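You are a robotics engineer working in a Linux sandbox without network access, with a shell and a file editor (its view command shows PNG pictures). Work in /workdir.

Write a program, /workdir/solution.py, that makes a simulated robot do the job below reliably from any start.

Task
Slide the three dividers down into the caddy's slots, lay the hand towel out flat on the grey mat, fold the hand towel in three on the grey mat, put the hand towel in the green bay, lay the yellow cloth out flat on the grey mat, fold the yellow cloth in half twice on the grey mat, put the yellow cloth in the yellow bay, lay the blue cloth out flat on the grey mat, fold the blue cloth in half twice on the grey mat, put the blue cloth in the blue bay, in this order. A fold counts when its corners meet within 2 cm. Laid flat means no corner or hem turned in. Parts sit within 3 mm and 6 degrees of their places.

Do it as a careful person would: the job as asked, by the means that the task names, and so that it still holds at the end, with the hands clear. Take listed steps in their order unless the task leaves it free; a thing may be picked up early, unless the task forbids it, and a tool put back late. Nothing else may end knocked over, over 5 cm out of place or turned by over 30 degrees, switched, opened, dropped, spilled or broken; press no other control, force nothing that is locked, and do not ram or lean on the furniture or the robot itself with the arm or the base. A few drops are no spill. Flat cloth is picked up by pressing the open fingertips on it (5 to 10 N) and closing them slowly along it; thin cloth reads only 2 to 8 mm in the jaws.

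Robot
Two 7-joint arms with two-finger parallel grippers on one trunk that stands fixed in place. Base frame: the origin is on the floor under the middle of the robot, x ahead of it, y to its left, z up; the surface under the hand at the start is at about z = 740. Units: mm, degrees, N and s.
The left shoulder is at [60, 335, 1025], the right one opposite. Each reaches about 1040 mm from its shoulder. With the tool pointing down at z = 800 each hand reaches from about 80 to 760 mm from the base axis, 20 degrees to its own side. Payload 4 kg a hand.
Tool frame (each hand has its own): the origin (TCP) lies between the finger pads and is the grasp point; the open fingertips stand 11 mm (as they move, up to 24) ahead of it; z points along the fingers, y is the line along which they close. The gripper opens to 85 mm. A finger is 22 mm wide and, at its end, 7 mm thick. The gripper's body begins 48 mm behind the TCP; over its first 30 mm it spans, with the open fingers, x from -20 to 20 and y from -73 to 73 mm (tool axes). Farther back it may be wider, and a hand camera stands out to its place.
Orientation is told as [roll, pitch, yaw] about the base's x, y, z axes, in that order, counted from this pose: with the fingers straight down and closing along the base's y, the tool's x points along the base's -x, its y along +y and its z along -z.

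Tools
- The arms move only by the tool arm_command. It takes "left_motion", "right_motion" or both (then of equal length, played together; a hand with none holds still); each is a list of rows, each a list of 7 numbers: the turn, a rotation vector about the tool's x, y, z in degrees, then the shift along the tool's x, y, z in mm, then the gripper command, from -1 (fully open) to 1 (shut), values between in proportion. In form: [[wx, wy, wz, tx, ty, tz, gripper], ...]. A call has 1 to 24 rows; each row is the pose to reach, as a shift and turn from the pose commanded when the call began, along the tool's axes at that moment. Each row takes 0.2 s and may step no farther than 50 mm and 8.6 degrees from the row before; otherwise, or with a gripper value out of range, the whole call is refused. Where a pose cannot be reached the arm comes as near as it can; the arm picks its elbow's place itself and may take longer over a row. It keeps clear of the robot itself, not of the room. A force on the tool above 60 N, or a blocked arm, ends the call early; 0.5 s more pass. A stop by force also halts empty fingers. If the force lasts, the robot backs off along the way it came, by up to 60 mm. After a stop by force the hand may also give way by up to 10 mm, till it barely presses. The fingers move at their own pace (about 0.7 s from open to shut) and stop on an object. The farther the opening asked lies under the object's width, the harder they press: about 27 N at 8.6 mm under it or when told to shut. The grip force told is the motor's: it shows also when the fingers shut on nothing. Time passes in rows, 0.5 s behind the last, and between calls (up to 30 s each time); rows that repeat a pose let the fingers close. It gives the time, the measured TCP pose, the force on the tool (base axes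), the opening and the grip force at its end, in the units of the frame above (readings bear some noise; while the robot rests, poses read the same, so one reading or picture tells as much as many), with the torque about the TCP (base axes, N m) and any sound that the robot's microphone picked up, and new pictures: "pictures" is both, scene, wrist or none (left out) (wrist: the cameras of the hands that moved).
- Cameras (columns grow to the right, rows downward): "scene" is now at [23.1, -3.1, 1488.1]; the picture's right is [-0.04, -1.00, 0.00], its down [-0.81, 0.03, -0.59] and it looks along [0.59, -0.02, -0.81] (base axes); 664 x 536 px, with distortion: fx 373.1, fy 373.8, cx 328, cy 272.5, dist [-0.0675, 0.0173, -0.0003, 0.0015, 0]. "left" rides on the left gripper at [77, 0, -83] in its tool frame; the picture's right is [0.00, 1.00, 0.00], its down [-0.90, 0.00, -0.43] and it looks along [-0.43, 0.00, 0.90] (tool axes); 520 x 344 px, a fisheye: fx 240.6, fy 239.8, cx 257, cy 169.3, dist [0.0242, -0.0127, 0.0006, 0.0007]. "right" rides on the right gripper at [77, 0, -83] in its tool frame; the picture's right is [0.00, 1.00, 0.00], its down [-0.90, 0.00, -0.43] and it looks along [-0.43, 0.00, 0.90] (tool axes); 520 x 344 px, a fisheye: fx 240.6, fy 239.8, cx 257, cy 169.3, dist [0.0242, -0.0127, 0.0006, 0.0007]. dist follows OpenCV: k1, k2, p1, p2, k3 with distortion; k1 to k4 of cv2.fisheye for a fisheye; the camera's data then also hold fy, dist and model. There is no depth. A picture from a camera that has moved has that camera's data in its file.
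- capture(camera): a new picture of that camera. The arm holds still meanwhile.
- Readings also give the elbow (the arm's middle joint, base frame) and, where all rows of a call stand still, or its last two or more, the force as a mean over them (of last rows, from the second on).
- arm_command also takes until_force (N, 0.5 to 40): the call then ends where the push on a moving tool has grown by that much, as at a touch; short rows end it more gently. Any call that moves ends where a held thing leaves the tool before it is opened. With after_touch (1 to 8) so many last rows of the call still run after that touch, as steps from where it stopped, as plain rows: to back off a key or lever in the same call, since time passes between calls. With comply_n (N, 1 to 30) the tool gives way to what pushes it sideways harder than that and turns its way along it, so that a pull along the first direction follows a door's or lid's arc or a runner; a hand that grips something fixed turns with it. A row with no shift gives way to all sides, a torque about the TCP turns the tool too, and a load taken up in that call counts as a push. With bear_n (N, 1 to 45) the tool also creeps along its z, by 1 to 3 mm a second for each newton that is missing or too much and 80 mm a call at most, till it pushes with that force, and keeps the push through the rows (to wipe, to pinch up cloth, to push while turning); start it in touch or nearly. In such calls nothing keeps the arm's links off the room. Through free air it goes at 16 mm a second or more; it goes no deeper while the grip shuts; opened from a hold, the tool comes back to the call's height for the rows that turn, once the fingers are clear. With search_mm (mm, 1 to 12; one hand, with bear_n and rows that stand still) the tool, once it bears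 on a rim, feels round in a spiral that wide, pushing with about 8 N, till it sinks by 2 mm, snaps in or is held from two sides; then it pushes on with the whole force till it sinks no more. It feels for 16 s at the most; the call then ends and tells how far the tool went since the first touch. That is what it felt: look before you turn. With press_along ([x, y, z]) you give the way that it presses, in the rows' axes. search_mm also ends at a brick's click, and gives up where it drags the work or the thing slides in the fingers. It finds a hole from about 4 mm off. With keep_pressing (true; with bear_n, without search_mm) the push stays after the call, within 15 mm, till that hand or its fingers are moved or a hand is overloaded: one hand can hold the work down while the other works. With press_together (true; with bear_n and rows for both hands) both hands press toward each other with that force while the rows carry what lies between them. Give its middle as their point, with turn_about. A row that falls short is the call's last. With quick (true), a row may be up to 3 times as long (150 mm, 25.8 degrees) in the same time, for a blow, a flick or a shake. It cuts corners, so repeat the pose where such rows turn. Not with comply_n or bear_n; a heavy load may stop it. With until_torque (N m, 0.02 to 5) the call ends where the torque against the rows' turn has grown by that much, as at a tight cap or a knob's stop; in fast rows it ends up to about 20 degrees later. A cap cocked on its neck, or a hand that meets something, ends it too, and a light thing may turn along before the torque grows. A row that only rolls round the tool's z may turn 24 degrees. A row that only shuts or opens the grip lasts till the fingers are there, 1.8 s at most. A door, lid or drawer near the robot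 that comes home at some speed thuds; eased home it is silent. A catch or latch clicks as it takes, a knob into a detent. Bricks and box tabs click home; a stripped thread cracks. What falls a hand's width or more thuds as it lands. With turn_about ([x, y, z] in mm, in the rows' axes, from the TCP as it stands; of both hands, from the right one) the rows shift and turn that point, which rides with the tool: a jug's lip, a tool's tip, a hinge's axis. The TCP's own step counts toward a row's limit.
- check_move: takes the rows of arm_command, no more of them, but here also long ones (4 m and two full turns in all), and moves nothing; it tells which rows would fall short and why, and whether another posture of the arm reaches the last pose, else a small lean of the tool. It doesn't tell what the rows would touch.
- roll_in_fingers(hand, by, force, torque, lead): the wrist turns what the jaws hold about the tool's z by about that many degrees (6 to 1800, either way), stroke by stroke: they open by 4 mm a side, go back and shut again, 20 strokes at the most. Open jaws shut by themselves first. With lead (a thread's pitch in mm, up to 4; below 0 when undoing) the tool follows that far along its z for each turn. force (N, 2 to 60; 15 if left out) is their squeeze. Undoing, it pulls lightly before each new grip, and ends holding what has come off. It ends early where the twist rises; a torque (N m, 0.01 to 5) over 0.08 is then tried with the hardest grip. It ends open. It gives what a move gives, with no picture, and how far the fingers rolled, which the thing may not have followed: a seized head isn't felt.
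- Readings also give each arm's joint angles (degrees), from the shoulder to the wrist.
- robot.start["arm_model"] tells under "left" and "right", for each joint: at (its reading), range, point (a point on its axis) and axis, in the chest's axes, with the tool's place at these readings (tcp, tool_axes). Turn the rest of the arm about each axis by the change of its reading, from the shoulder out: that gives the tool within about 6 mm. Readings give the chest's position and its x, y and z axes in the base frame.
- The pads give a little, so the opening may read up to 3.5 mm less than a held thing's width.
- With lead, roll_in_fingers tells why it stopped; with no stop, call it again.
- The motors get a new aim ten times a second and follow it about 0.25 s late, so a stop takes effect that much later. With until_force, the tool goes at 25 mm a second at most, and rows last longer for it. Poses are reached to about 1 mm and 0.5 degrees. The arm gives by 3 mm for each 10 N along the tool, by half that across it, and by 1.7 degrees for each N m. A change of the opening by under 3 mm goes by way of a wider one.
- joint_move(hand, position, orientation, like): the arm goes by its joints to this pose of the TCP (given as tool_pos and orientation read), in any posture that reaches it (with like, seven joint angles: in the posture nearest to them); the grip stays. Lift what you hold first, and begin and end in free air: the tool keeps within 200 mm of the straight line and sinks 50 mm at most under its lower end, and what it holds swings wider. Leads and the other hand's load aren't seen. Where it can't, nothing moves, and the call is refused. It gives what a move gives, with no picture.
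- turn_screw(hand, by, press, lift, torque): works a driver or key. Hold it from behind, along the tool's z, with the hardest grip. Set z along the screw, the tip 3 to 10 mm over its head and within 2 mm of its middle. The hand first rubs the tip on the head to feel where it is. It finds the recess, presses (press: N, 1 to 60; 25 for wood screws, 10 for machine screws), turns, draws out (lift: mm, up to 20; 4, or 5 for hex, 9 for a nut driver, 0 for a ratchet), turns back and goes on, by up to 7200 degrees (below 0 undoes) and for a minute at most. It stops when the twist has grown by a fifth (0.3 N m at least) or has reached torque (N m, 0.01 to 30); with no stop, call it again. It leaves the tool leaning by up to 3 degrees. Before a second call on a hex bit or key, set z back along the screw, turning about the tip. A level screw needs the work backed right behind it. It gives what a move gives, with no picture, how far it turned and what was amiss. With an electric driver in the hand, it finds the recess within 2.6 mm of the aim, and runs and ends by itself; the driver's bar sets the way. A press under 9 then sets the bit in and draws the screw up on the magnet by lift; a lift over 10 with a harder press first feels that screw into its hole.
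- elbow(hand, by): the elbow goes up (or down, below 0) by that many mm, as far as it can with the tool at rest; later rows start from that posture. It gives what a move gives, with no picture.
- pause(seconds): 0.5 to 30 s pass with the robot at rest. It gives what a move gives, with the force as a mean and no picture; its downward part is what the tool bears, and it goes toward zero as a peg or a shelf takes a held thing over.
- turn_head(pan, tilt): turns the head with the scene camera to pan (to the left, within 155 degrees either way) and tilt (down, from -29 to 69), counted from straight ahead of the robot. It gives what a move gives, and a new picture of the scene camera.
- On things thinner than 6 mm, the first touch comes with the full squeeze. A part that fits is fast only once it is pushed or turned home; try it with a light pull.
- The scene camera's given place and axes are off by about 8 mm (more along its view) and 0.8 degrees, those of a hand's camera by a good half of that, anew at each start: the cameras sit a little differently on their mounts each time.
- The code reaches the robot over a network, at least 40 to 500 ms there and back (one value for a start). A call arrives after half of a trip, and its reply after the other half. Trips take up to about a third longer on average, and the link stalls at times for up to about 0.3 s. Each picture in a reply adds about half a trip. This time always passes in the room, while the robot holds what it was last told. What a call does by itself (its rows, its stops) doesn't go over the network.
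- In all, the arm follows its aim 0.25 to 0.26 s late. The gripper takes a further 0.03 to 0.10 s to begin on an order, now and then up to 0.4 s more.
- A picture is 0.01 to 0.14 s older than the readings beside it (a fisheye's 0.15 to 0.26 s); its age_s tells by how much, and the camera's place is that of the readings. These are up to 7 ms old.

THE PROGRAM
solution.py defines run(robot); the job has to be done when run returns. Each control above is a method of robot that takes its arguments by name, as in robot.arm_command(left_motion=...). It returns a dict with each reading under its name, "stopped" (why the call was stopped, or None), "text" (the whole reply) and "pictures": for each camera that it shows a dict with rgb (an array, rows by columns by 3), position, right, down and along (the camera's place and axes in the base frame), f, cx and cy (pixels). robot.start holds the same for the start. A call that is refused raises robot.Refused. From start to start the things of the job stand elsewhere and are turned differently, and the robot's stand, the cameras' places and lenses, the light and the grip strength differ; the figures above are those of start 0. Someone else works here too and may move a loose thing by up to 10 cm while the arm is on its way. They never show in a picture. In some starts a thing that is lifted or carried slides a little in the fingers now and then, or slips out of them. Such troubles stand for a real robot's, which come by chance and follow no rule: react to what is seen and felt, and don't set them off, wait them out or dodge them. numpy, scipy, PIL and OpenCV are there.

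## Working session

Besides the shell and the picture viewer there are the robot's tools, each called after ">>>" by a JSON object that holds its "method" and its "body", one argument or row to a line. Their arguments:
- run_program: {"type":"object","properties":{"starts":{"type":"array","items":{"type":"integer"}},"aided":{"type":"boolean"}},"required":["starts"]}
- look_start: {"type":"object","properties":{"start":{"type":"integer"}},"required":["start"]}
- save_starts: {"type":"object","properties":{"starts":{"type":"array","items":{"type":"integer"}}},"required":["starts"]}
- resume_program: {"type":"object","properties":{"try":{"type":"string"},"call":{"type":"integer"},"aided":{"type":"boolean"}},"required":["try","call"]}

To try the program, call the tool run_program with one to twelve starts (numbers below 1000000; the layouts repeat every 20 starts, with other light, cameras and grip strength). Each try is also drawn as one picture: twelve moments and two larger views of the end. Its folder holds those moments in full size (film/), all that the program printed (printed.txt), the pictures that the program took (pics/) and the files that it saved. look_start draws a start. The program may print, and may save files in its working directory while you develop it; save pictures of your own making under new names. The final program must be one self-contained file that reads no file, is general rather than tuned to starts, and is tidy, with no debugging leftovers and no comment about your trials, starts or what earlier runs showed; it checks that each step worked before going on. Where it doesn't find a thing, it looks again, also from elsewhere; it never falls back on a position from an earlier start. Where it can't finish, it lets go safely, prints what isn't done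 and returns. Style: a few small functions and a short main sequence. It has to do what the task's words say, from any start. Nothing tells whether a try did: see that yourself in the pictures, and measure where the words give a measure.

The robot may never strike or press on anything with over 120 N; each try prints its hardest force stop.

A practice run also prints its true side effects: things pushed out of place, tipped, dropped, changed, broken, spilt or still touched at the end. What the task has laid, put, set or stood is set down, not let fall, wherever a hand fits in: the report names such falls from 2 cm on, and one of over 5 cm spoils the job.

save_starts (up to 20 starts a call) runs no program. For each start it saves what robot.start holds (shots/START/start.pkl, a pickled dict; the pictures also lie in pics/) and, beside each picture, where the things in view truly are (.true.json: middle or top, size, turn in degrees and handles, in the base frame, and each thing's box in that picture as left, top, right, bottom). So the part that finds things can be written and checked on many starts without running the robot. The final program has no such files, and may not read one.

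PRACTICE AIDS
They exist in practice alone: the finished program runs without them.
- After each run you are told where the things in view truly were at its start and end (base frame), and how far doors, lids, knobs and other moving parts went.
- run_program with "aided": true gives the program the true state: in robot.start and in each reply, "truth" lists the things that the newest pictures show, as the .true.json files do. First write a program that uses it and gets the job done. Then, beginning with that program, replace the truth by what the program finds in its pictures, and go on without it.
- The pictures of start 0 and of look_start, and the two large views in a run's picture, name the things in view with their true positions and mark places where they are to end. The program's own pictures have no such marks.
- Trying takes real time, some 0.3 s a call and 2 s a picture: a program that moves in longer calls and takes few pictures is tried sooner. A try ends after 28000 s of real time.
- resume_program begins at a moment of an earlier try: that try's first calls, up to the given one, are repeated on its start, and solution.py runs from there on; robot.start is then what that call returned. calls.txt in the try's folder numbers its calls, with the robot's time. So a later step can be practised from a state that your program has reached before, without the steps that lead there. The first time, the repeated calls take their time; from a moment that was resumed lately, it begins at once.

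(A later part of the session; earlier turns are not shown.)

```bash
cd /workdir; cat src/caddy.py src/sight.py
```

```text
# ---------------------------------------------------------------- the caddy

# In the caddy's own frame: each bay's middle and half sizes, and the middles of the slots.
BAYS = {"green": ((89.0, 0.0), (74.0, 177.0)), "yellow": ((-76.0, -90.0), (87.0, 87.0)),
        "blue": ((-76.0, 90.0), (87.0, 87.0))}
SLOTS = ((13.0, -91.0), (-77.6, 0.0), (13.0, 91.0))
CADDY_HALF = np.array([167.0, 181.0])
POST = np.array([13.0, 0.0])
FLOOR, RIM = 4.0, 34.0              # heights over the mat
# Views for calibration: the camera's place (outward from the shoulder, aside, up) and the wrist's turn.
SURVEY_VIEWS = ((-150, 0, 210, 45), (-50, -140, 170, 100), (0, 0, 230, 150), (90, 0, 190, 200), (-50, 140, 170, 270))
TABLE = grid((100, -800), (1100, 800), 5.0)


def rough_caddy(view, z):
    """The caddy's pose from the pattern of its bays, and the share of that pattern that is seen."""
    top = view.sample(view.rgb, at_height(TABLE, z))
    return peak(TABLE, *matches(np.dstack([tint(top, colour) > 0.17 for colour in BAYS]), TABLE,
                                lambda p: np.dstack([(np.abs(p - mid) < half).all(-1) for mid, half in BAYS.values()]),
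                                (250, 250), range(-180, 180, 4)))


def bay_edges(view, pose, z, span):
    """The bays' edges in a picture: points in the caddy's frame, their outward normals, the pixels where they show."""
    found = []
    eye, steps, light = local(pose, view.origin), np.linspace(-span, span, 41), view.rgb.max(2)
    for colour, (mid, half) in BAYS.items():
        strength = tint(view.rgb, colour)
        for axis, sign in ((0, 1), (0, -1), (1, 1), (1, -1)):
            normal = np.eye(2)[axis] * sign
            along = np.arange(14 - half[1 - axis], half[1 - axis] - 13, 8.0)
            points = mid + normal * half[axis] + np.outer(along, np.eye(2)[1 - axis])
            if CADDY_HALF[axis] - 8 < points[0] @ normal < eye @ normal:
                continue
            points, facing = points[length(points - POST) > 25], (points[0] - eye) @ normal > 25
            lines = at_height(placed(pose, points[:, None] + steps[:, None] * normal), z)
            for point, line, row, lit in zip(points, view.project(lines), view.sample(strength, lines, np.nan),
                                             view.sample(light, lines)):
                dim, coloured = lit.min() < 0.55 * lit[0], row[:5].mean() > 0.17
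                row = row * lit if dim else row
                level = row[:5].mean()
                if coloured and np.isfinite(row).all() and row[-3:].min() < level / 3 < row[0] / 2 and (facing or not dim):
                    k = np.argmax(row < level / 2)
                    share = (row[k - 1] - level / 2) / (row[k - 1] - row[k])
                    found.append((point, normal, line[k - 1] + share * (line[k] - line[k - 1])))
    return [np.array(column) for column in zip(*found)]


def fit_caddy(pictures, pose, z, mount, calibrate=False, spans=(22, 8, 4), doubt=6.0):
    """The caddy's pose from one camera's pictures, with that camera's mount; the pose is None if they don't fit."""
    def unpack(x):
        return x[:3], x[4:] if calibrate else mount

    def misfit(x):
        pose, mount = unpack(x)
        errors = [mount / ([0.02] * 3 + [12.0] * 3), [x[3] + 0.4], (pose - start) * [1, 1, 3] / doubt]
        for picture, (points, normals, pixels) in edges:
            view = View(picture, mount)
            seen = view.on_level(pixels, z)
            gaps = ((local(pose, seen) - points) * normals).sum(1)
            errors.append(gaps * view.focal[0] / length(seen - view.origin) - x[3])
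        return np.concatenate(errors)

    start, x = pose, np.concatenate([pose, [0.0], mount if calibrate else []])
    for span in spans:
        edges = [(p, bay_edges(View(p, unpack(x)[1]), x[:3], z, span)) for p in pictures]
        edges = [(picture, found) for picture, found in edges if found]
        fit = least_squares(misfit, x, loss="soft_l1", f_scale=0.4, x_scale="jac", max_nfev=25)
        x = fit.x
    near = np.abs(fit.fun[10:]) < 0.8
    sound = edges and near.mean() > 0.5 and np.abs(np.vstack([found[1] for _, found in edges]))[near].sum(0).min() >= 6
    return unpack(x) if sound else (None, mount)


def bare_mat(view, z, caddy):
    """Which points of TABLE show nothing but the mat, which is the plain grey surface round the caddy."""
    top = cv2.GaussianBlur(view.sample(view.rgb, at_height(TABLE, z)).astype(np.float32), (0, 0), 0.7)
    hue, beyond = hues(top), (np.abs(local(caddy, TABLE)) - CADDY_HALF).max(-1)
    plain = (ndimage.gaussian_gradient_magnitude(np.log(top[..., 1] + 4), 0.7) < 0.035) & (beyond > 0)
    near = plain & (beyond > 30) & (beyond < 250) & (length(hue) < 0.25) & (top.max(-1) > 70)
    return largest(plain & (length(hue - np.median(hue[near], axis=0)) < 0.08))


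def largest(mask):
    labels, count = ndimage.label(mask)
    return labels == np.bincount(labels[mask]).argmax() if count else mask


class Room:
    """What is known of the workplace."""

    def __init__(self, rig):
        self.rig = rig
        self.mat = 740.0
        self.caddy = None
        self.sure = False           # whether a hand's camera has confirmed the caddy's pose
        self.free = None            # where on TABLE the mat shows
        self.blocked = np.zeros(TABLE.shape[:2], bool)      # where the cloth in hand has no room
        self.gaps = None            # how far each point of TABLE is from a blocked one
        self.filled = []            # the slots that have their dividers
        self.chance = np.random.default_rng(0)      # varies the choice of holds, so that a bad one is not tried for ever

    def park(self, *hands):
        """Lifts the hands clear, and only then opens them and takes them out of the head camera's way."""
        rig = self.rig
        for hand in hands:
            for _ in range(3):
                now = rig.pose(hand)
                if length(now[:3] - PARK[hand][:3]) < 10:
                    break
                clear = shifted(now, dz=max(self.mat + 150 - now[2], 0))
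                if now[2] < self.mat + 140 and rig.move({hand: clear}):
                    continue
                if rig.opening[hand] < OPEN:
                    rig.grip([hand], OPEN, rows=1)
                rig.swing(hand, PARK[hand])

    def reach(self, poses, opening=None):
        """Takes the hands through free air to these poses; a hand that has none gets out of the other's way."""
        rig, goals = self.rig, {**PARK, **poses}
        if "right" not in poses and goals["left"][1] > 60:
            goals["right"] = STANDBY
        for attempt in range(3):
            low = [hand for hand in HANDS if rig.pose(hand)[2] < self.mat + 90]
            if low:
                rig.move({hand: shifted(rig.pose(hand), dz=self.mat + 110 - rig.pose(hand)[2]) for hand in low})
            paths, depth = rig.route(goals)
            if depth > 8 and attempt == 0:
                self.park(*[hand for hand in HANDS if not rig.holds(hand)])
            elif depth > 12:
                raise Trouble("the arms are in each other's way")
            elif not rig.move(paths, 245, opening, rest=1):
                return rig.settle(*HANDS)
            elif "left the tool" not in rig.last["stopped"]:
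                break
        raise Trouble("a hand was stopped on its way")

    def find_caddy(self):
        """Finds the caddy with the head's camera, turning the head if need be."""
        for view in self.rig.head_views():
            pose, share = rough_caddy(view, self.mat + FLOOR)
            if share > 0.45:
                self.caddy = pose
                return
        raise Trouble("the caddy is not to be seen")

    def sight_caddy(self, hand):
        """Corrects the caddy's pose by a picture from a hand's camera, and gives that view."""
        picture = self.rig.picture(hand)
        pose, mount = fit_caddy([picture], self.caddy, self.mat + FLOOR, self.rig.mounts[hand])
        self.sure = pose is not None
        if not self.sure:
            raise Trouble("the caddy is not where it was")
        self.caddy = pose
        return View(picture, mount)

    def map_mat(self, view, hidden=False):
        """Notes where the mat is free, its faint printed lines included. What lies under a cloth is as it was."""
        bare = bare_mat(view, self.mat, self.caddy)
        self.free = bare | ~ndimage.binary_opening(~bare, np.ones((3, 3)), border_value=1)
        self.blocked = np.where(hidden, self.blocked, ~self.free) | (np.abs(local(self.caddy, TABLE)) < CADDY_HALF + 3).all(-1)
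        self.gaps = 5 * ndimage.distance_transform_edt(~self.blocked)

    def intrusions(self, cover):
        """How deep each of these balls lies in the mat or in what stands on it."""
        over = cover[:, 2] - self.mat
        return cover[:, 3] - np.minimum(over, np.hypot(lookup(self.gaps, TABLE, cover[:, :2]), (over - RIM - 4).clip(0)))

    def on_mat(self, points, margin=0):
        """Which points lie within the outline of the free mat and the caddy, or a margin beyond it."""
        known = self.free | (np.abs(local(self.caddy, TABLE)) < CADDY_HALF).all(-1)
        hull = cv2.fillConvexPoly(np.zeros(known.shape, np.float32), cv2.convexHull(cv2.findNonZero(np.uint8(known))), 1)
        return lookup(np.float32(5 * ndimage.distance_transform_edt(hull == 0) <= margin), TABLE, points) > 0.5

    def free_spot(self, half, wish):
        """The middle, nearest to wish, of an upright box of free mat; where there is none, of the freest box."""
        size = 2 * np.round(np.asarray(half) / 5).astype(int) + 1
        taken = ndimage.uniform_filter(np.float32(self.blocked), size, mode="constant", cval=1) * size.prod()
        cost = 20 * np.maximum(taken - 2, 0) + length(TABLE - wish)
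        return TABLE[np.unravel_index(cost.argmin(), cost.shape)]

    def feel_floor(self, hand):
        """Learns the mat's height by touching the floor of the green bay."""
        spot = placed(self.caddy, BAYS["green"][0])
        above = np.array([*spot, self.mat + 70, 0, 0, bearing(spot - SHOULDER[hand][:2]) + SIDE[hand] * 70])
        self.rig.travel({hand: above}, self.mat + 130, opening=0)
        if not self.rig.move({hand: shifted(above, dz=-80)}, speed=20, until_force=3):
            raise Trouble("the caddy's floor was not felt")
        self.mat = self.rig.pose(hand)[2] + 0.3 * self.rig.force(hand)[2] - TIP - FLOOR
        self.rig.move({hand: above}, opening=OPEN)

    def calibrate(self, hand):
        """Learns how a hand's camera sits on its mount from several views of the caddy."""
        rig, pictures = self.rig, []
        away = bearing(self.caddy[:2] - SHOULDER[hand][:2])
        for out, aside, height, turn in SURVEY_VIEWS:
            eye = at_height(placed([*self.caddy[:2], away], (out, aside * SIDE[hand])), self.mat + height)
            rig.move({hand: rig.viewpoint(hand, eye, away + SIDE[hand] * turn)}, opening=OPEN, rest=1)
            pictures.append(rig.picture(hand))
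        pose, rig.mounts[hand] = fit_caddy(pictures, self.caddy, self.mat + FLOOR, rig.mounts[hand], True, (30, 12, 6, 4))
        self.sure = pose is not None
        if self.sure:
            self.caddy = pose
        return self.sure

    def survey(self):
        """Finds the caddy and the mat's height, and calibrates the hands' cameras on the caddy."""
        self.park(*HANDS)
        self.find_caddy()
        self.map_mat(self.rig.look("scene"))
        self.feel_floor("right")
        for hand in ("right", "left"):
            for _ in range(3):
                done = self.calibrate(hand)
                self.park(hand)
                if done:
                    break
                self.find_caddy()
            else:
                raise Trouble(f"the {hand} camera could not be calibrated")
        self.calibrate_head()

    def calibrate_head(self):
        rig = self.rig
        rig.mounts["scene"] = fit_caddy([rig.picture("scene")], self.caddy, self.mat + FLOOR, np.zeros(6), True, (30, 12, 6), 0.05)[1]


# ---------------------------------------------------------------- seeing cloth

SIZES = {"green": np.array([346.0, 246.0]), "yellow": np.array([245.0, 245.0]), "blue": np.array([245.0, 245.0])}
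HUES = {"green": (-0.475, -0.38), "yellow": (0.215, -0.87), "blue": (-0.415, 0.43)}     # against the mat's
Corner = namedtuple("Corner", "tip at score")


class Outline:
    """A cloth's outline on the mat, counter-clockwise in steps of 1 mm, with the shading inside it."""

    def __init__(self, mask, points, top):
        self.mask, self.grid = mask, points
        self.shade = ndimage.gaussian_filter(np.log(top[..., 1] + 4.0), 1.0)
        cell = points[1, 0, 0] - points[0, 0, 0]
        self.depth = cell * ndimage.distance_transform_edt(mask)
        rim = max(cv2.findContours(np.uint8(mask), cv2.RETR_EXTERNAL, cv2.CHAIN_APPROX_NONE)[0], key=len)[:, 0, ::-1]
        rim = ndimage.gaussian_filter1d(points[0, 0] + cell * rim, 1.2, axis=0, mode="wrap")
        rim = np.vstack([rim, rim[:1]])
        rim = rim if cv2.contourArea(np.float32(rim), True) > 0 else rim[::-1]
        run = np.concatenate([[0], length(np.diff(rim, axis=0)).cumsum()])
        self.rim = np.column_stack([np.interp(np.arange(run[-1]), run, column) for column in rim.T])
        self.area = mask.sum() * cell ** 2
        self.middle = points[mask].mean(0)

    def stretch(self, first, last):
        return self.rim.take(range(first, last + 1) if first < last else range(first, last - 1, -1), 0, mode="wrap")

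    def nearest(self, point):
        return self.rim[length(self.rim - point).argmin()]

    def edge(self, at):
        """A point of the outline and the way that is outward there."""
        piece = self.stretch(at - 10, at + 10)
        return piece[10], bearing(piece[-1] - piece[0]) - 90

    def bow(self, first, last):
        """How far a stretch of the outline strays from a straight line."""
        piece = self.stretch(first, last)
        return np.abs(local([*piece[0], bearing(piece[-1] - piece[0])], piece)[:, 1]).max()

    def corners(self):
        """The outline's tips, those first that look most like the cloth's own corners."""
        ahead, behind = np.roll(self.rim, -18, 0) - self.rim, self.rim - np.roll(self.rim, 18, 0)
        turns = wrap(bearing(ahead.T) - bearing(behind.T))
        tips = np.flatnonzero((turns == ndimage.maximum_filter1d(turns, 31, mode="wrap")) & (turns > min(35, turns.max() - 1)))
        return sorted((Corner(self.rim[at], at, self.cornerness(at)) for at in tips), key=lambda corner: -corner.score)

    def cornerness(self, at):
        """A cloth's own corner is sharp, square, straight-edged and evenly lit; a fold's is seldom all of that."""
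        arms = [self.stretch(at + 5 * k, at + 34 * k) for k in (-1, 1)]
        ways = [unit(arm[15:].mean(0) - arm[:15].mean(0)) for arm in arms]
        normals = np.array([(-way[1], way[0]) for way in ways])
        bent = max(np.std(arm @ normal) for arm, normal in zip(arms, normals))
        tip = np.linalg.lstsq(normals, [arm.mean(0) @ normal for arm, normal in zip(arms, normals)], rcond=None)[0]
        blunt = length(self.stretch(at - 10, at + 10) - tip).min()
        angle = np.degrees(np.arccos(np.clip(ways[0] @ ways[1], -1, 1)))
        near = self.shade[(self.depth > 4) & (length(self.grid - self.rim[at]) < 55)]
        uneven = np.ptp(np.percentile(near, (2, 98))) if near.size else 1.0
        shape = np.exp(-((angle - 90) / 16) ** 2 - (bent / 0.9) ** 2 - (max(blunt - 2, 0) / 2.5) ** 2)
        return shape * (0.4 + 0.6 * np.exp(-(uneven / 0.17) ** 2))

    def figure(self, way):
        """The corners of the four-sided figure that fits best: rear left, rear right, front right, front left along way."""
        middle, _, turn = cv2.minAreaRect(np.float32(self.rim))
        lines = []
        for outward in way + wrap(turn - way, 90) + np.array([90, 180, 270, 0]):
            out, along = local([*middle, outward], self.rim).T
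            side = (out / out.max() > np.abs(along) / along.max()) & (np.abs(along) < 0.88 * along.max())
            slope, offset = np.polyfit(along[side], out[side], 1) if side.sum() > 9 else (0, out.max())
            normal = placed([0, 0, outward], (1, -slope))
            lines.append([*normal, -offset - normal @ middle])
        crossings = np.cross(lines, np.roll(lines, -1, 0))
        return crossings[:, :2] / crossings[:, 2:]

    def sides(self):
        """The lengths of the figure's sides, along y and along x in turn."""
        figure = self.figure(90)
        return length(figure - np.roll(figure, 1, 0))

    def misfit(self):
        """How far the outline and the figure's border lie apart at the most."""
        figure = self.figure(90)
        border = np.linspace(figure, np.roll(figure, 1, 0), 120).reshape(-1, 1, 2)
        gaps = length(border - self.rim)
        return max(gaps.min(0).max(), gaps.min(1).max())


def likeness(room, view, colour):
    """For each pixel: 0 if it has the mat's hue, 1 if it has this cloth's, under a half for all else."""
    hue, table = hues(view.rgb), at_height(TABLE, room.mat)
    mat = np.median(view.sample(hue, table)[room.free & (view.sample(view.clear, table) > 0.9)], axis=0)
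    along, across = np.moveaxis(local([*mat, bearing(HUES[colour])], hue) / length(HUES[colour]), -1, 0)
    return np.float32(along - 1.5 * np.maximum(np.abs(across) - 0.15, 0)) * view.clear


def trace(room, view, colour, points, rise=3.0):
    """The outline of the cloth of this colour, outside the caddy, on a grid of points so high over the mat; or None."""
    level = at_height(points, room.mat + rise)
    like = view.sample(likeness(room, view, colour), level)
    outside = (np.abs(local(room.caddy, points)) > CADDY_HALF + 4).any(-1) & room.on_mat(points, 60)
    core = largest(ndimage.binary_opening((like > 0.7) & outside, iterations=2))
    mask = ndimage.binary_fill_holes(largest((like > 0.48) & ndimage.binary_dilation(core, iterations=5) & outside))
    if mask.mean() * np.ptp(points, axis=(0, 1)).prod() > 2500:
        return Outline(mask, points, view.sample(view.rgb, level))


def spot_cloth(room, colour):
    """A cloth's outline as the head's camera sees it, with the hands out of the way."""
    room.reach(PARK, OPEN)
    for view in room.rig.head_views():
        outline = trace(room, view, colour, TABLE)
        if outline:
            room.map_mat(view, ndimage.binary_dilation(outline.mask, iterations=5))
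            return outline
    raise Trouble(f"the {colour} cloth is not to be seen")


def hover(room, rim, margin):
    """Takes the nearer hand's camera to where it sees all within a margin of these points from above. Gives the hand."""
    rig = room.rig
    hand = min(HANDS, key=lambda h: length(rim.mean(0) - SHOULDER[h][:2]))
    poses = []
    for yaw, pitch in product(range(0, 360, 15), (0, 10, 20)):
        low, high = np.percentile(local([0, 0, yaw], rim), (0, 100), axis=0)
        middle, half = placed([0, 0, yaw], (low + high) / 2), (high - low) / 2 + margin
        poses.append(rig.overlook(hand, at_height(middle, room.mat), max(2.25 * half[0], 1.3 * half[1], 320), yaw, pitch, 9))
    room.reach({hand: min(poses, key=lambda p: 10 * strain(hand, p) + p[2] + 2 * abs(p[4] - 10)
                          + 0.5 * abs(wind(hand, p) - 200) + 0.3 * abs(wind(hand, p) - wind(hand, rig.pose(hand))))}, OPEN)
    return hand


def view_cloth(room, colour, rim=None):
    """A cloth's outline as a hand's camera sees it; rim is where it should be, if that is known."""
    for margin in (30, 50, 70, 90):
        rim = spot_cloth(room, colour).rim if rim is None else rim
        view, points = room.rig.look(hover(room, rim, margin)), grid(rim.min(0) - 130, rim.max(0) + 130, 1.0)
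        outline = trace(room, view, colour, points)
        rim = outline and outline.rim
        if outline and not outline.mask[[0, -1]].any() and not outline.mask[:, [0, -1]].any():
            if view.sample(cv2.erode(view.clear, np.ones((7, 7)), borderValue=0), at_height(rim, room.mat + 3)[None]).min() > 0.5:
                layers = min(SIZES[colour].prod() / outline.area, 4)
                return trace(room, view, colour, points, 3 * layers) or outline
    raise Trouble(f"the {colour} cloth is not to be seen whole")


def view_bay(room, colour):
    """A view from above into a bay, which also corrects the caddy's pose."""
    if not room.sure:
        room.reach(PARK, OPEN)
        room.find_caddy()
    middle, half = BAYS[colour]
    return room.sight_caddy(hover(room, box(placed(room.caddy, middle), room.caddy[2], *np.multiply(half, 2)), 40))
```

```bash
cd /workdir; cat src/cloth.py src/main.py
```

```text
# ---------------------------------------------------------------- handling cloth

HEM = 50.0                          # so much of the cloth stands up between the fingers in a pinch at its edge
ASIDE = 15.0                        # a pinch's distance from a corner
WORK = np.array([405.0, 130.0])     # cloth is laid out as near to here as there is room
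# Where the fingers meet, the line that they close along, and their first opening. With a slant, the hand leans
# outward by so much and only the outer finger slides; without one, both do.
Pinch = namedtuple("Pinch", "point outward jaw slant")


def at_edge(point, outward, hem=HEM, slant=4.0):
    """A pinch with one finger on the cloth and one on the mat beside it."""
    return Pinch(point - hem * heading(outward), outward, hem + 8, slant)


def leans_to(aim):
    """The way that an aim leans, as a vector; an aim is a pose of the fingertips."""
    return np.sign(aim[3]) * heading(aim[5] - 90)


def centre(aims):
    return np.mean([aim[:2] for aim in aims.values()], 0)


def fingertips(pose, sign=1):
    """The pose of the fingertips from the TCP's; with sign -1 the other way round."""
    return shifted(pose, *sign * TIP * tool_axes(pose)[:, 2])


def lacks(room, poses, drifts):
    """By how much these hands' poses are out of reach, too near the things in the room and too near each other."""
    covers = [balls(hand, pose, drifts and drifts[hand]) for hand, pose in poses.items()]
    found = [[strain(hand, pose) for hand, pose in poses.items()], room.intrusions(np.vstack([cover[1:9] for cover in covers]))]
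    return np.concatenate(found + ([(overlaps(*covers) + covers[0][:, 3:] / 7).ravel()] if covers[1:] else [])).clip(0)


def leaning(room, aims, roll_cost=1.0, drifts=None):
    """Poses that have the fingertips at their aims and lean otherwise only if they must; and how awkward they are."""
    def poses(leans):
        return {hand: fingertips(aims[hand] + [0, 0, 0, *lean, 0], -1) for hand, lean in zip(aims, leans.reshape(-1, 2))}

    costs = np.tile([roll_cost / 4, 1 / 4], len(aims))
    if not lacks(room, poses(0 * costs), drifts).any():
        return poses(0 * costs), 0.0
    fit = least_squares(lambda leans: np.concatenate([2 * lacks(room, poses(leans), drifts), costs * leans]),
                        np.full(len(costs), 3.0) * (costs < 1), x_scale=1.0, ftol=1e-2, max_nfev=20)
    return poses(fit.x), length(fit.fun)


def course(aims, keys, way):
    """Aims for hands that move as one. A key is their middle's x, y and height, their turn, and their lean toward way."""
    keys = np.array(keys, float)
    steps = np.vstack([keys[:1], *[np.linspace(a, b, 2 + int(abs(b[3] - a[3]) / 25))[1:] for a, b in zip(keys, keys[1:])]])
    return [{hand: np.array([*placed([x, y, turn], aim[:2] - centre(aims)), aim[2] + height,
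                             lean * np.sign(wrap(aim[5] + keys[-1, 3] - way)), 0, aim[5] + turn]) for hand, aim in aims.items()}
            for x, y, height, turn, lean in steps]


def slope(end, way, turn, hang, run, lean):
    """Keys that let hanging cloth come to rest, and then lay it down along way over a run that ends at end."""
    heights = [hang + 30] * 3 + [*np.linspace(hang + 10, 17, 5)]
    return [(*end - (1 - k) * run * heading(way), height, turn, lean * (0.3 + 0.7 * k))
            for k, height in zip((0, 0, 0, 0, 0.25, 0.5, 0.75, 1), heights)]


def site(room, way, depth, breadth):
    """The middle of a free place for a cloth that is so deep along way."""
    return room.free_spot(np.abs(placed([0, 0, way], (depth / 2, breadth / 2))) + (15, 70), WORK)


def free_turn(hand, aim, point, yaw):
    """The turn that takes a hand from an aim to this yaw at point, the way round that its wrist allows."""
    goal = np.array([*point, 0, 0, 0, yaw])
    return wrap(yaw - aim[5]) + SIDE[hand] * (wind(hand, goal) - wind(hand, aim) - winding(hand, aim, goal))


def plan(room, pinches, route, orders=None):
    """The best aims for these pinches, and what speaks against them; route gives the course that follows from aims."""
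    plans = []
    for order, turns in product(orders or permutations(HANDS, len(pinches)), product((90, -90), repeat=len(pinches))):
        aims, cost = {}, 0
        for hand, turn, (point, outward, jaw, slant) in zip(order, turns, pinches):
            aims[hand] = np.array([*point, room.mat, slant * turn / 90, 0, outward + turn])
            under = placed([*point + leans_to(aims[hand]) * jaw / 2, outward], grid((-1, -1), (1, 1), 0.25) * (jaw / 2 + 13, 14))
            cost += 100 * lookup(np.float32(room.blocked), TABLE, under).mean()
            cost += 0.01 * abs(wind(hand, aims[hand]) - wind(hand, room.rig.pose(hand)))
        if all(strain(hand, aim) < 250 and 28 < wind(hand, aim) < 338 for hand, aim in aims.items()):
            steps = [aims, *route(aims)]
            for hand, aim in aims.items():
                winds = wind(hand, aim) + np.cumsum([winding(hand, a[hand], b[hand]) for a, b in zip(steps, steps[1:])])
                cost += max(np.abs(winds - 183).max() - 145, 0) / 2
            cost += leaning(room, aims, 20)[1] + 0.3 * sum(leaning(room, step)[1] for step in steps[:-6:-4])
            plans.append((cost, aims))
    return min(plans, key=lambda found: found[0], default=(np.inf, None))


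def pinch(room, aims, jaw, force=10):
    """Presses the open fingertips on the cloth, shuts them slowly and lifts a little."""
    rig, receded = room.rig, 0.0022 * max(jaw ** 2 - 2500, 0)
    poses = {hand: shifted(pose, *leans_to(aims[hand]) * jaw / 2, -receded) for hand, pose in leaning(room, aims, 20)[0].items()}
    room.reach({hand: shifted(pose, dz=65) for hand, pose in poses.items()}, jaw)
    if rig.move({hand: shifted(pose, dz=26) for hand, pose in poses.items()}, 120):
        raise Trouble("a hand was stopped on its way to the cloth")
    rig.move({hand: shifted(pose, dz=1) for hand, pose in poses.items()}, 25, until_force=5)
    rig.grip(aims, jaw, rows=3, bear_n=force)
    for _ in range(3):
        rig.opening.update({hand: min(rig.width(hand), jaw) for hand in aims})
        slides = {hand: -leans_to(aim) * rig.opening[hand] / 2 for hand, aim in aims.items()}
        if not rig.grip(aims, 0, max(int(max(rig.opening[hand] for hand in aims) / 4.5), 1), slides, bear_n=force):
            break
    rig.move({hand: shifted(rig.pose(hand), dz=13) for hand in aims}, 60, rest=1)
    check_hold(rig, aims)


def check_hold(rig, hands):
    if not all(rig.holds(hand) for hand in hands):
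        raise Trouble("the cloth is not in the fingers")


def carry(room, steps, speed, **options):
    """Takes the fingertips, with the cloth in them, through a course; a wrist that would meet its stop turns less."""
    rig = room.rig
    rig.settle(*steps[0])
    goals = {hand: [rig.pose(hand)] for hand in steps[0]}
    for aims in steps:
        for hand, aim in aims.items():
            there = wind(hand, goals[hand][-1]) + winding(hand, goals[hand][-1], aim)
            aim[5] += SIDE[hand] * (np.clip(there, 36, 330) - there)
        drifts = {hand: rig.drifts(hand, *in_steps([rig.unwound(hand, [*goals[hand], pose])], 240))[-1]
                  for hand, pose in leaning(room, aims)[0].items()}
        for hand, pose in leaning(room, aims, drifts=drifts)[0].items():
            goals[hand].append(pose)
    goals = {hand: poses[1:] for hand, poses in goals.items()}
    if rig.clash(goals) > 8:
        raise Trouble("the arms would meet")
    stopped = rig.move(goals, speed, **options)
    check_hold(rig, goals)
    if stopped and "until_force" not in options:
        raise Trouble("a hand was stopped with the cloth")


def lay(room, steps, speed, gape=30):
    """Carries the cloth through a course and lets go; each hand draws off the way it leans, and the hem falls that way."""
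    rig = room.rig
    carry(room, steps, speed, rest=1)
    rig.grip(steps[-1], gape, rows=1)
    rig.move({hand: [shifted(rig.pose(hand), *ahead * leans_to(aim), up) for ahead, up in ((15, 30), (25, 90))]
              for hand, aim in steps[-1].items()}, 150)


def shift(room, pinches, route, speed, orders=None, force=10, gape=30):
    """Pinches the cloth, carries it along a route and lets go."""
    cost, aims = plan(room, pinches, route, orders)
    if cost > 30:
        raise Trouble("the cloth lies awkwardly")
    pinch(room, aims, pinches[0].jaw, force)
    lay(room, route(aims), speed, gape)


# ---------------------------------------------------------------- spreading

def detour(room, start, end):
    """A point that leads from start to end round the caddy, as far as that is worth the way."""
    def cost(via):
        line = np.vstack([np.linspace(start, via, 30), np.linspace(via, end, 30)])
        over = (np.abs(local(room.caddy, line)) < CADDY_HALF + 45).all(1).mean()
        return (length(via - start) + length(end - via)) * (1 + 3 * over)

    corners = box(room.caddy[:2], room.caddy[2], *2 * CADDY_HALF + 120)
    return min([(start + end) / 2, *corners[corners[:, 0] > 300]], key=cost)


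def drawing_out(room, colour, aims):
    """The course on which one hand lets the cloth hang and draws it out along the mat, which brings a corner out."""
    (hand, aim), = aims.items()
    hang = length(SIZES[colour]) - HEM
    run = min(hang + 130, 470 if hand == "left" else 370)
    end = room.free_spot((100, run / 2 + 30), WORK) + (0, run / 2)
    turn, via = free_turn(hand, aim, end, 180 * (aim[3] <= 0)), detour(room, aim[:2], end - (0, run))
    return course(aims, [(*aim[:2], hang / 2, 0, 0), (*aim[:2], hang + 45, 0, 0), (*via, hang + 45, turn / 2, 0),
                         *slope(end, 90, turn, hang, run, 30)], 90)


def spread_by_one(room, colour, aims):
    steps, depth = drawing_out(room, colour, aims), length(SIZES[colour])
    lay(room, steps, 220)
    return box(centre(steps[-1]) + (0, HEM - depth / 2), 90, depth, 180)


def line_of(aims):
    """The way from the right hand to the left one, and their distance."""
    apart = (aims["left"] - aims["right"])[:2]
    return 90 + wrap(bearing(apart) - 90), length(apart)


def abreast(aims, span):
    """Two hands' aims, but so far apart and with the fingers closing across the line through them."""
    line = line_of(aims)[0]
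    return {hand: np.array([*centre(aims) + SIDE[hand] * span / 2 * heading(line), *aim[2:5], aim[5] + wrap(line - aim[5], 180)])
            for hand, aim in aims.items()}


def laying_out(room, colour, aims, first):
    """The course from a first key on which two hands lay the cloth out; and where it then lies.

    Thin cloth is laid with its pinched hems pointing back, for only then do they fall outward.
    """
    (long, short), (line, span) = SIZES[colour], line_of(aims)
    depth = short if span > 255 else long if abs(span + 2 * ASIDE - short) < 16 else length(SIZES[colour]) - 20
    reverse = long == short and sum(map(leans_to, aims.values())) @ heading(line - 90) > 0.5
    goal, way, run = (90, 0, 225) if span > 255 else (180, -90, 275) if reverse else (0, -90, 345)
    breadth = max(span + 2 * ASIDE, short)
    middle = site(room, way, depth, breadth)
    keys = slope(middle + (depth / 2 - HEM) * heading(way), way, goal - line, depth - HEM, run, 45)
    return course(aims, [first, *keys], way), box(middle, way, depth, breadth)


def spread_by_two(room, colour, aims):
    """Lets the cloth hang from two pinches, draws it taut between them and lays it out along the mat."""
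    (line, span), hang = line_of(aims), length(SIZES[colour]) - HEM
    middle, spot, turn = centre(aims), room.free_spot((120, 150), WORK + (0, 90)), np.clip(line, 45, 135) - line
    keys = [(*middle + (spot - middle) * k ** 2, hang * min(1.4 * k, 1), turn * k ** 2, 0) for k in (0.35, 0.7, 1)]
    carry(room, course(abreast(aims, max(span - 12, 125)), keys, 0), 220)
    carry(room, course(abreast(aims, hang), keys[-1:], 0), 25, until_force=2)
    span = line_of({hand: fingertips(room.rig.pose(hand)) for hand in HANDS})[1] - 7
    steps, rim = laying_out(room, colour, abreast(aims, span), keys[-1])
    lay(room, steps, 190)
    return rim


def edge_holds(colour, outline):
    """For a nearly flat cloth: the ends of each edge, worth more if it is whole and has a corner that is turned in."""
    figure = outline.figure(90)
    for a, b in zip(figure, np.roll(figure, -1, 0)):
        blunt = max(length(outline.nearest(corner) - corner) for corner in (a, b))
        worth = 10 * np.exp(min(blunt, 12) / 3 - np.abs(length(b - a) - SIZES[colour]).min() / 12)
        yield worth, [at_edge(point, bearing(b - a) - 90) for point in (a + 19 * unit(b - a), b - 19 * unit(b - a))]


def corner_holds(colour, outline):
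    """Pairs of corners, and corners with a stretch of edge, each with how likely lifting them is to spread the cloth."""
    corners, (long, short), aside = outline.corners()[:6], SIZES[colour], int(ASIDE) + 1
    for a, b in combinations(corners, 2):
        span, line = length(a.tip - b.tip), bearing(a.tip - b.tip)
        ends = [min(c.at - aside, c.at + aside, key=lambda at: abs(heading(outline.edge(at)[1] - line)[0])) for c in (a, b)]
        straight = outline.bow(a.at, a.at + int(wrap(b.at - a.at, len(outline.rim)))) < 16
        edge = 8 if straight and abs(span - short) < 14 else 5 if straight and abs(span - long) < 14 else 0.3 if span > long + 14 else 1
        if span > 130:
            yield (a.score + 0.08) * (b.score + 0.08) * edge, [at_edge(*outline.edge(at)) for at in ends]
    for corner, k in product(corners[:3], (1, -1)):
        runs = [run for run in range(150, 240, 15) if outline.bow(corner.at, corner.at + k * run) < 11]
        if runs:
            yield 0.6 * corner.score ** 1.5 * runs[-1] / 200, [at_edge(*outline.edge(corner.at + k * r)) for r in (aside, runs[-1] - 14)]


def holds(colour, outline):
    """Ways to take hold of a cloth that is to be spread, as their worth and their pinches."""
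    share, misfit, corners = outline.area / SIZES[colour].prod(), outline.misfit(), outline.corners()[:3]
    for corner, k in product(corners, (16, -16)):
        yield 0.12 * (corner.score + 0.08), [at_edge(*outline.edge(corner.at + k))]
    if share > 0.86 and misfit < 30:
        yield from edge_holds(colour, outline)
    elif share < 0.56 and misfit < 15:          # folded: only its top layer is taken
        for corner in corners:
            outward = outline.edge(corner.at)[1]
            yield corner.score + 0.2, [Pinch(corner.tip - 68 * heading(outward), outward, 44, 4)]
    else:
        yield from corner_holds(colour, outline)


def spread(room, colour, outline):
    """Lifts the cloth by the most promising one or two places and lays it out again. Tells where it lies."""
    def route(aims):
        if len(aims) == 1:
            return drawing_out(room, colour, aims)
        return laying_out(room, colour, abreast(aims, line_of(aims)[1]), (*centre(aims), 200, 0, 0))[0]

    options = [(worth * room.chance.lognormal(0, 0.3), pinches) for worth, pinches in holds(colour, outline)]
    best, choice = 0, None
    for worth, pinches in sorted(options, key=lambda option: -option[0]):
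        if worth > best:
            cost, aims = plan(room, pinches, route)
            if worth * np.exp(-cost / 12) > best:
                best, choice = worth * np.exp(-cost / 12), (aims, pinches[0].jaw)
    if choice is None:
        raise Trouble(f"the {colour} cloth is out of reach")
    pinch(room, *choice)
    return (spread_by_two if len(choice[0]) == 2 else spread_by_one)(room, colour, choice[0])


def put_down(room, colour):
    """Ends a move that went wrong: cloth that is still aloft is laid down by one hand."""
    rig = room.rig
    aloft = [hand for hand in HANDS if rig.holds(hand) and rig.pose(hand)[2] > room.mat + 80][:1]
    shut = [hand for hand in HANDS if rig.opening[hand] < 20 and hand not in aloft]
    if shut:
        rig.grip(shut, 45, rows=1)
    for hand in aloft:
        room.reach({hand: rig.pose(hand)})
        spread_by_one(room, colour, {hand: np.array([*fingertips(rig.pose(hand))[:2], room.mat, 0, 0, rig.pose(hand)[5]])})


# ---------------------------------------------------------------- folding and stowing

def crease(outline, way, share, jaw=48):
    """Pinches near both ends of a line across way, this share of the way from the rear edge; the cloth's depth and breadth."""
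    rear_left, rear_right, front_right, front_left = outline.figure(way)
    left, right = rear_left + share * (front_left - rear_left), rear_right + share * (front_right - rear_right)
    pinches = [Pinch(end + k * ASIDE * unit(left - right), bearing(left - right) - 90, jaw, 0) for end, k in ((left, -1), (right, 1))]
    return pinches, length(front_left + front_right - rear_left - rear_right) / 2, length(left - right)


def fold_in_half(room, colour, outline, way=-90, jaw=48, force=10):
    """Lifts the cloth by its middle line and lays both halves down together, with the fold toward way."""
    pinches, depth, breadth = crease(outline, way, 0.5, jaw)
    hang, middle = (depth - jaw) / 2, site(room, way, depth / 2, breadth)
    keys = slope(middle + (depth / 4 - jaw / 2) * heading(way), way, wrap(way - pinches[0].outward), hang, hang + 35, 30)
    shift(room, pinches, lambda aims: course(aims, [(*centre(aims), k * hang, 0, 0) for k in (0.6, 1.2)] + keys, way), 115, force=force)
    return box(middle, way, depth / 2, breadth)


def fold_in_three(room, colour, outline):
    """Lifts the towel by the line at a third, lays its long part out and turns the rest back onto that."""
    pinches, depth, breadth = crease(outline, 90, 1 / 3)
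    middle, turn, hang = site(room, 90, depth / 3, breadth) + (0, 30), wrap(90 - pinches[0].outward), depth * 2 / 3 - 22
    x, tail = middle - (0, depth / 6)
    path = [*[(-40, hang + 25, 0)] * 3, (-40, hang + 8, 0), (70, 138, 0), (185, 60, 0), (150, 88, 5), (118, 100, 10),
            (75, 76, 20), (42, 48, 28), (20, 24, 30)]
    keys = [(x, tail + ahead, height, turn, lean) for ahead, height, lean in path]
    shift(room, pinches, lambda aims: course(aims, [(*centre(aims), k * hang, 0, 0) for k in (0.5, 0.8)] + keys, -90), 120)
    return box(middle, 90, depth / 3, breadth)


def stow_towel(room, colour, outline):
    """Carries the folded towel by both ends and sets it down in its bay."""
    def route(aims):
        turn, high = along - line_of(aims)[0], RIM + 60
        steps = course(aims, [(*centre(aims), high, 0, 6), *[(*bay, high, turn, 10)] * 3, (*bay, FLOOR + 20, turn, 20)], along)
        return [{hand: aim * [1, 1, 1, SIDE[hand], 1, 1] for hand, aim in step.items()} for step in steps]

    view_bay(room, colour)
    bay, along, figure = placed(room.caddy, BAYS[colour][0]), 90 + wrap(room.caddy[2], 180), outline.figure(0)
    ends = [at_edge(outline.nearest((a + b) / 2), bearing(b - a) - 90, 45) for a, b in (figure[:2], figure[2:])]
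    shift(room, ends, route, 120, [("right", "left")], gape=40)


def fold_again(room, colour, outline):
    return fold_in_half(room, colour, outline, 0, 66)


def stow_square(room, colour, outline):
    pass


# ---------------------------------------------------------------- the job

NAMES = {"green": "the hand towel", "yellow": "the yellow cloth", "blue": "the blue cloth"}
# A shape that a cloth goes through: its sides along y and x, by how much they may fall short and be over,
# how far its outline may stray from straight sides, and the step that leads on from it.
Stage = namedtuple("Stage", "sides short over misfit step")


def stages(colour):
    if colour == "green":
        return [Stage(SIZES[colour], 11, 12, 6.5, fold_in_three), Stage((116, 246), 14, 11, 12, stow_towel)]
    return [Stage(SIZES[colour], 11, 12, 6.5, fold_in_half), Stage((122, 245), 12, 8, 8, fold_again),
            Stage((120, 118), 14, 11, 14, stow_square)]


def has_shape(outline, stage, slack=0.0):
    excess = outline.sides() - np.tile(stage.sides, 2)
    return -stage.short < excess.min() and excess.max() < stage.over and outline.misfit() < stage.misfit + slack


def put_away(room, colour):
    """Lays a cloth out, folds it and stows it; whenever it doesn't have the shape that is due, it is laid out anew."""
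    shapes, due, rim, near_misses, done = stages(colour), 0, None, 0, []
    room.blocked[:] = False
    for _ in range(60):
        try:
            put_down(room, colour)
            outline, rim = view_cloth(room, colour, rim), None
            slack = np.clip(0.7 * (near_misses - 3), 0, 4)
            stage = next((k for k in (due, due - 1) if 0 <= k < len(shapes) and has_shape(outline, shapes[k], slack * (k == 0))), None)
            stage = None if done[-3:] == [stage] * 3 else stage
            near_misses = near_misses + has_shape(outline, shapes[0], 5) if stage is None else 0
            done.append(stage)
            due, step = (0, spread) if stage is None else (stage + 1, shapes[stage].step)
            rim = step(room, colour, outline)
            if due == len(shapes) and is_stowed(room, colour):
                return
        except Trouble as trouble:
            rim = None
            print("Trying again:", trouble)
    raise Trouble("too many attempts")


def is_stowed(room, colour):
    view_bay(room, colour)
    return True
```

```bash
cd /workdir; cat src/dev.py exp/e6.py tools/lib.py; cat build.sh
```

```text
# ---- development only
import pickle, time, sys, os, builtins, traceback
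np.set_printoptions(suppress=True, precision=1, linewidth=220)
_log = open("log.txt", "w"); _t0 = time.time(); _n = [0]; _clock = [0.0]
_fails = [0]; MAX_FAILS = [1000]
def print(*a, **k):
    if a and a[0] == "Trying again:":
        _fails[0] += 1
        if _fails[0] > MAX_FAILS[0]:
            builtins.print("GIVING UP", *a, file=_log, flush=True); raise SystemError("dev: too many troubles")
    builtins.print("[%d %.0fs r%.0f]" % (_n[0], _clock[0], time.time() - _t0), *a, file=_log, flush=True)
class Spy:
    def __init__(self, robot):
        self._r = robot; self.start = robot.start; self.Refused = robot.Refused; self.truth = robot.start.get("truth"); self.calls = open("spy.txt", "w")
    def __getattr__(self, name):
        f = getattr(self._r, name)
        def call(**k):
            _n[0] += 1
            r = f(**k)
            _clock[0] = r.get("clock", _clock[0])
            if r.get("truth"): self.truth = r["truth"]
            if name == "capture":
                return r
            if name != "check_move":
                builtins.print(_n[0], name, {a: (len(b) if "motion" in a else b) for a, b in k.items()}, r.get("clock"), *[(r[h + "_tool_pos"], r[h + "_orientation"], r[h + "_contact_force"], r[h + "_width"], r[h + "_grasp_force"], r[h + "_joint angles"]) for h in HANDS if h + "_motion" in k or k.get("hand") == h], r["stopped"], file=self.calls, flush=True)
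                odd = [l for l in r["text"].split("\n") if not l.startswith(("left", "right", "clock", "chest", "head", "stopped in row", "stops so far", "hardest press"))]
                if odd: print("TEXT", odd)
                if r["stopped"] and "as much as was asked" not in r["stopped"]: print("STOP", r["stopped"])
            return r
        return call
os.makedirs("v", exist_ok=True)
_pic = Rig.picture
def _picture(self, camera):
    p = _pic(self, camera)
    pickle.dump((camera, p, self.mounts[camera], {k: v for k, v in self.last.items() if k not in ("pictures", "text", "arm_model")}, dict(self.opening)), open("v/%04d.pkl" % _n[0], "wb"))
    return p
Rig.picture = _picture
def save_state(room, tag):
    d = {k: v for k, v in room.__dict__.items() if k != "rig"}
    pickle.dump((d, room.rig.mounts, room.rig.seats, dict(room.rig.opening)), open("state_%s.pkl" % tag, "wb"))
    print("STATE", tag)
def load_state(robot, path):
    d, mounts, seats, opening = pickle.load(open(path, "rb"))
    rig = Rig.__new__(Rig); rig.robot = robot; rig.last = robot.start; rig.mounts, rig.seats, rig.opening = mounts, seats, opening
    rig.arms = {hand: Arm(robot.start['arm_model'][hand], robot.start['chest position']) for hand in HANDS}
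    room = Room(rig); room.__dict__.update(d)
    if "left_tool_pos" not in rig.last:
        rig.last = robot.pause(seconds=0.5)
    return room
START = int(os.getcwd().split("start")[-1].split("_")[0]) if "start" in os.getcwd() else 0
os.makedirs("o", exist_ok=True)
def draw(outline, tag, marks=()):
    v, pts = outline.view, grid(outline.middle - 220, outline.middle + 219, 1.0)
    im = np.ascontiguousarray(v.sample(v.rgb, at_height(pts, 744))[::-1, ::-1, ::-1])
    px = lambda p: tuple(int(x) for x in (pts[-1, -1] - p)[::-1])
    for c in outline.corners():
        if c.score > 0.05:
            cv2.putText(im, "%d" % (100 * c.score), px(c.tip + 24 * unit(c.tip - outline.middle) + (-6, 12)), 0, 0.7, (0, 0, 0), 2)
    for m in marks:
        cv2.circle(im, px(np.asarray(m)[:2]), 10, (255, 0, 255), 1)
    cv2.putText(im, "%d:%d" % (START, _n[0]), (5, 25), 0, 0.9, (255, 255, 255), 2)
    cv2.putText(im, tag, (5, 430), 0, 0.85, (0, 0, 255), 2)
    cv2.imwrite("o/%04d.png" % _n[0], im)
LAST = [None]; TAG = [""]
_trace = trace
def trace(room, view, *a):
    o = _trace(room, view, *a)
    if o: o.view = view; LAST[0] = o
    return o
_pinch = pinch
def pinch(room, aims, jaw, force=10):
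    if LAST[0]: draw(LAST[0], TAG[0], aims.values())
    try:
        _pinch(room, aims, jaw, force)
    finally:
        print("PINCH", TAG[0], {h: (a[[0, 1, 3, 5]].round().tolist(), room.rig.width(h)) for h, a in aims.items()})
_clash = Rig.clash
def _c(self, goals):
    d = _clash(self, goals)
    if d > -5: print("CLASH", round(d), {h: (np.round(self.pose(h)).tolist(), np.round(g[-1]).tolist()) for h, g in goals.items()})
    return d
Rig.clash = _c
_route = Rig.route
def _r(self, goals):
    paths, d = _route(self, goals)
    if d > 3: print("ROUTE", round(d), [np.round(self.pose(h)).tolist() for h in HANDS], {h: np.round(g).tolist() for h, g in goals.items()})
    return paths, d
Rig.route = _r
def logged(name):
    f = globals()[name]
    def g(*a, **k):
        r = f(*a, **k); print(name, r); return r
    globals()[name] = g
for _name in ("plate_in_plane", "look_at_bar", "seated"): logged(_name)
def run(robot):
    try:
        dev(Spy(robot))
    except Exception:
        print("dev stop" if "dev: too" in traceback.format_exc() else traceback.format_exc()[-700:]); builtins.print(traceback.format_exc()[-80:])
RNG = np.random.default_rng(START + 17); SPINE = [0]; CAP = [1250]
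class TimeUp(Exception): pass
def tile(im, tag):
    im = np.ascontiguousarray(im[..., ::-1])
    cv2.putText(im, "%d:%d" % (START, _n[0]), (5, 25), 0, 0.9, (255, 255, 255), 2); cv2.putText(im, tag, (5, 430), 0, 0.8, (0, 0, 255), 2)
    cv2.imwrite("o/%04d.png" % _n[0], im)
def flat_tile(view, middle, z, half, tag):
    pts = grid(middle - half, middle + half, 2 * half / 439)
    tile(view.sample(view.rgb, at_height(pts, z))[::-1, ::-1], tag)
def close_top(room, hand, point, tag, height=180, half=100):
    rig = room.rig
    room.reach({hand: rig.overlook(hand, at_height(point, room.mat), height, 180, 8, 10)}, OPEN)
    flat_tile(rig.look(hand), point, room.mat + 12, half, tag)
def close_side(room, point, yaw, tag, height=115):
    rig = room.rig
    room.reach({"left": rig.overlook("left", at_height(point, room.mat), height, yaw, -28, 16)}, OPEN)
    tile(cv2.resize(rig.picture("left")["rgb"][30:250, 150:370], (440, 440), interpolation=cv2.INTER_CUBIC), tag)

def fold_again(room, colour, outline):
    kind = str(RNG.choice(["mid", "two", "roll44", "roll34"], p=[0.27, 0.15, 0.29, 0.29])); TAG[0] = "F2 " + kind
    SPINE[0] = 180 * kind.startswith("roll")
    if kind == "two":
        return fold_in_half(room, colour, outline, 0, 66, 16)
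    if kind == "mid":
        (a, b), depth, breadth = crease(outline, 0, 0.5, 66)
        hang, middle = (depth - 66) / 2 + 12, site(room, 0, depth / 2, breadth)
        keys = slope(middle + (depth / 4 - 33, 0), 0, wrap(-a.outward), hang, hang + 35, 30)
        shift(room, [a._replace(point=(a.point + b.point) / 2)], lambda aims: course(aims, [(*centre(aims), k * hang, 0, 0) for k in (0.6, 1.2)] + keys, 0), 115, force=20)
        return box(middle, 0, depth / 2, breadth)
    hem = float(kind[4:])
    rear_left, rear_right, front_right, front_left = outline.figure(0)
    rear, front = (rear_left + rear_right) / 2, (front_left + front_right) / 2
    way = bearing(front - rear)
    first, last = rear + hem * heading(way), front - hem * heading(way)
    keys = [(*first + (last - first) * k, 14 + length(last - first) * rise, 0, 45 * k) for k, rise in ((0, 0), (0.12, 0.17), (0.3, 0.3), (0.5, 0.34), (0.7, 0.28), (0.88, 0.14), (1, 0.05))]
    shift(room, [at_edge(rear, way + 180, hem)], lambda aims: course(aims, keys, way), 110)
    return box(front - 60 * heading(way), way, 122, 122)

def stow_square(room, colour, outline):
    brush, flipped, slant = RNG.random() < 0.5, RNG.random() < 0.5, 4.0
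    TAG[0] = "S %s %s" % ("brush" if brush else "lean", "flip" if flipped else "nat")
    view = view_bay(room, colour)
    bay, way = placed(room.caddy, BAYS[colour][0]), wrap(room.caddy[2], 90) - 90
    flat_tile(view, bay, room.mat + 14, 130, "empty")
    rear_left, rear_right, front_right, front_left = outline.figure(SPINE[0])
    hang = length(front_left + front_right - rear_left - rear_right) / 2 - 48
    path = ([(-100, hang + 55, 15)] * 2 + [(-100, hang + 22, 15), (-50, hang + 14, 25), (-25, 60, 28), (-5, 36, 28), (13, FLOOR + 18, 26)] if brush else
            [(-50, hang + 55, 45)] * 2 + [(-50, hang + 10, 45), (-28, 56, 40), (-8, 36, 32), (13, FLOOR + 18, 26)])
    def route(aims):
        aim = aims["right"]
        turn = free_turn("right", aim, bay, way + 90 * np.sign(aim[3]) + 180 * flipped)
        back = aim[:2] - 30 * leans_to(aim)
        return course(aims, [(*back, 0.7 * hang, 0, 0), (*back, hang + 55, 0, 0), *[(*bay + s * heading(way), h, turn, lean) for s, h, lean in path]], way)
    shift(room, [at_edge(outline.nearest((front_left + front_right) / 2), bearing(front_left - front_right) - 90, 48, slant)], route, 120, [("right",)], gape=36)

def is_stowed(room, colour):
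    bay = placed(room.caddy, BAYS[colour][0])
    print("STOWED", colour, TAG[0])
    try:
        flat_tile(view_bay(room, colour), bay, room.mat + 14, 190 if colour == "green" else 130, TAG[0])
        print("caddy", room.caddy)
    except Trouble as t:
        print("after stow:", t)
    close_top(room, "right", bay, TAG[0], 230 if colour == "green" else 190, 160 if colour == "green" else 100)
    return True

_view_cloth = view_cloth
def view_cloth(room, colour, rim=None):
    if _clock[0] > CAP[0] + 100 or _clock[0] > CAP[0] and not TAG[0].startswith("F"): raise TimeUp
    o = _view_cloth(room, colour, rim)
    sides, misfit = o.sides(), o.misfit()
    print("SEEN", colour, "after", TAG[0], sides, "misfit", round(misfit, 1), "share", round(o.area / SIZES[colour].prod(), 3), "at", o.middle.round())
    if TAG[0].startswith(("F2", "F3")) and sides[[0, 2]].max() < 150 and (colour == "green" or sides.max() < 160):
        draw(o, TAG[0] + " %d %d" % (sides[[1, 3]].mean(), sides[[0, 2]].mean()))
        if colour == "green":
            close_side(room, o.middle + (105, 0), 180, TAG[0], 130)
        else:
            close_top(room, "left", o.middle, TAG[0])
            close_side(room, o.middle + (35 if SPINE[0] else -35, 45), -100 if SPINE[0] else -80, TAG[0])
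    TAG[0] = "-"
    return o
def tagged(name, tag):
    f = globals()[name]
    def g(*a, **k):
        if TAG[0] == "-": TAG[0] = tag
        return f(*a, **k)
    globals()[name] = g
tagged("spread", "spread"); tagged("fold_in_half", "F1"); tagged("fold_in_three", "F3"); tagged("stow_towel", "S towel")
_view_bay = view_bay
def view_bay(room, colour):
    v = _view_bay(room, colour)
    if colour == "green" and room.rig.last and TAG[0] == "S towel" and not getattr(room, "emptied", 0):
        room.emptied = 1; flat_tile(v, placed(room.caddy, BAYS[colour][0]), room.mat + 14, 190, "empty")
    return v

def dev(robot, room=None):
    if room is None:
        room = Room(Rig(robot)); room.survey(); save_state(room, "survey")
        try:
            for slot in SLOTS: fit_divider(room, slot)
        except Trouble as t:
            print("DIVIDERS FAILED", t)
        print("DIVIDERS DONE")
        room.park(*HANDS)
    order = ["green", "yellow", "blue"]; order = order[START % 3:] + order[:START % 3]
    try:
        for colour in order:
            TAG[0] = "-"
            try: put_away(room, colour)
            except Trouble as t: print("GAVE UP", colour, t)
    except TimeUp:
        print("time up")
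    put_down(room, "blue"); room.park(*HANDS); room.rig.picture("scene")
import glob, pickle, os
for f in ['base','vision','rig','caddy','dividers','sight','cloth']:
    if os.path.exists(f'/workdir/src/{f}.py'): exec(open(f'/workdir/src/{f}.py').read())
np.set_printoptions(suppress=True,precision=1,linewidth=200)
def rundir(r): return '/workdir/runs/'+r if '_' in r else glob.glob('/workdir/runs/'+r+'*')[0]
def raw(run,n): return pickle.load(open(rundir(run)+'/v/%04d.pkl'%n,'rb'))
def load(run,n):
    cam,p,m,*_=raw(run,n); return View(p,m)
def numbers(run): return sorted(int(f[-8:-4]) for f in glob.glob(rundir(run)+'/v/*.pkl'))
def room_of(run):
    d, mounts, seats, opening = pickle.load(open(rundir(run)+'/state_survey.pkl','rb'))
    room = Room(None); room.__dict__.update(d); return room
#!/bin/bash
# usage: build.sh experiment.py   (dev build)  |  build.sh (final build)
cd /workdir/src
parts=""; for f in base vision rig caddy dividers sight cloth main; do [ -f $f.py ] && parts="$parts $f.py"; done
if [ -n "$1" ]; then cat $parts dev.py ../exp/$1 > ../solution.py; else cat $parts > ../solution.py; fi
python3 -m py_compile ../solution.py && wc -l ../solution.py
```

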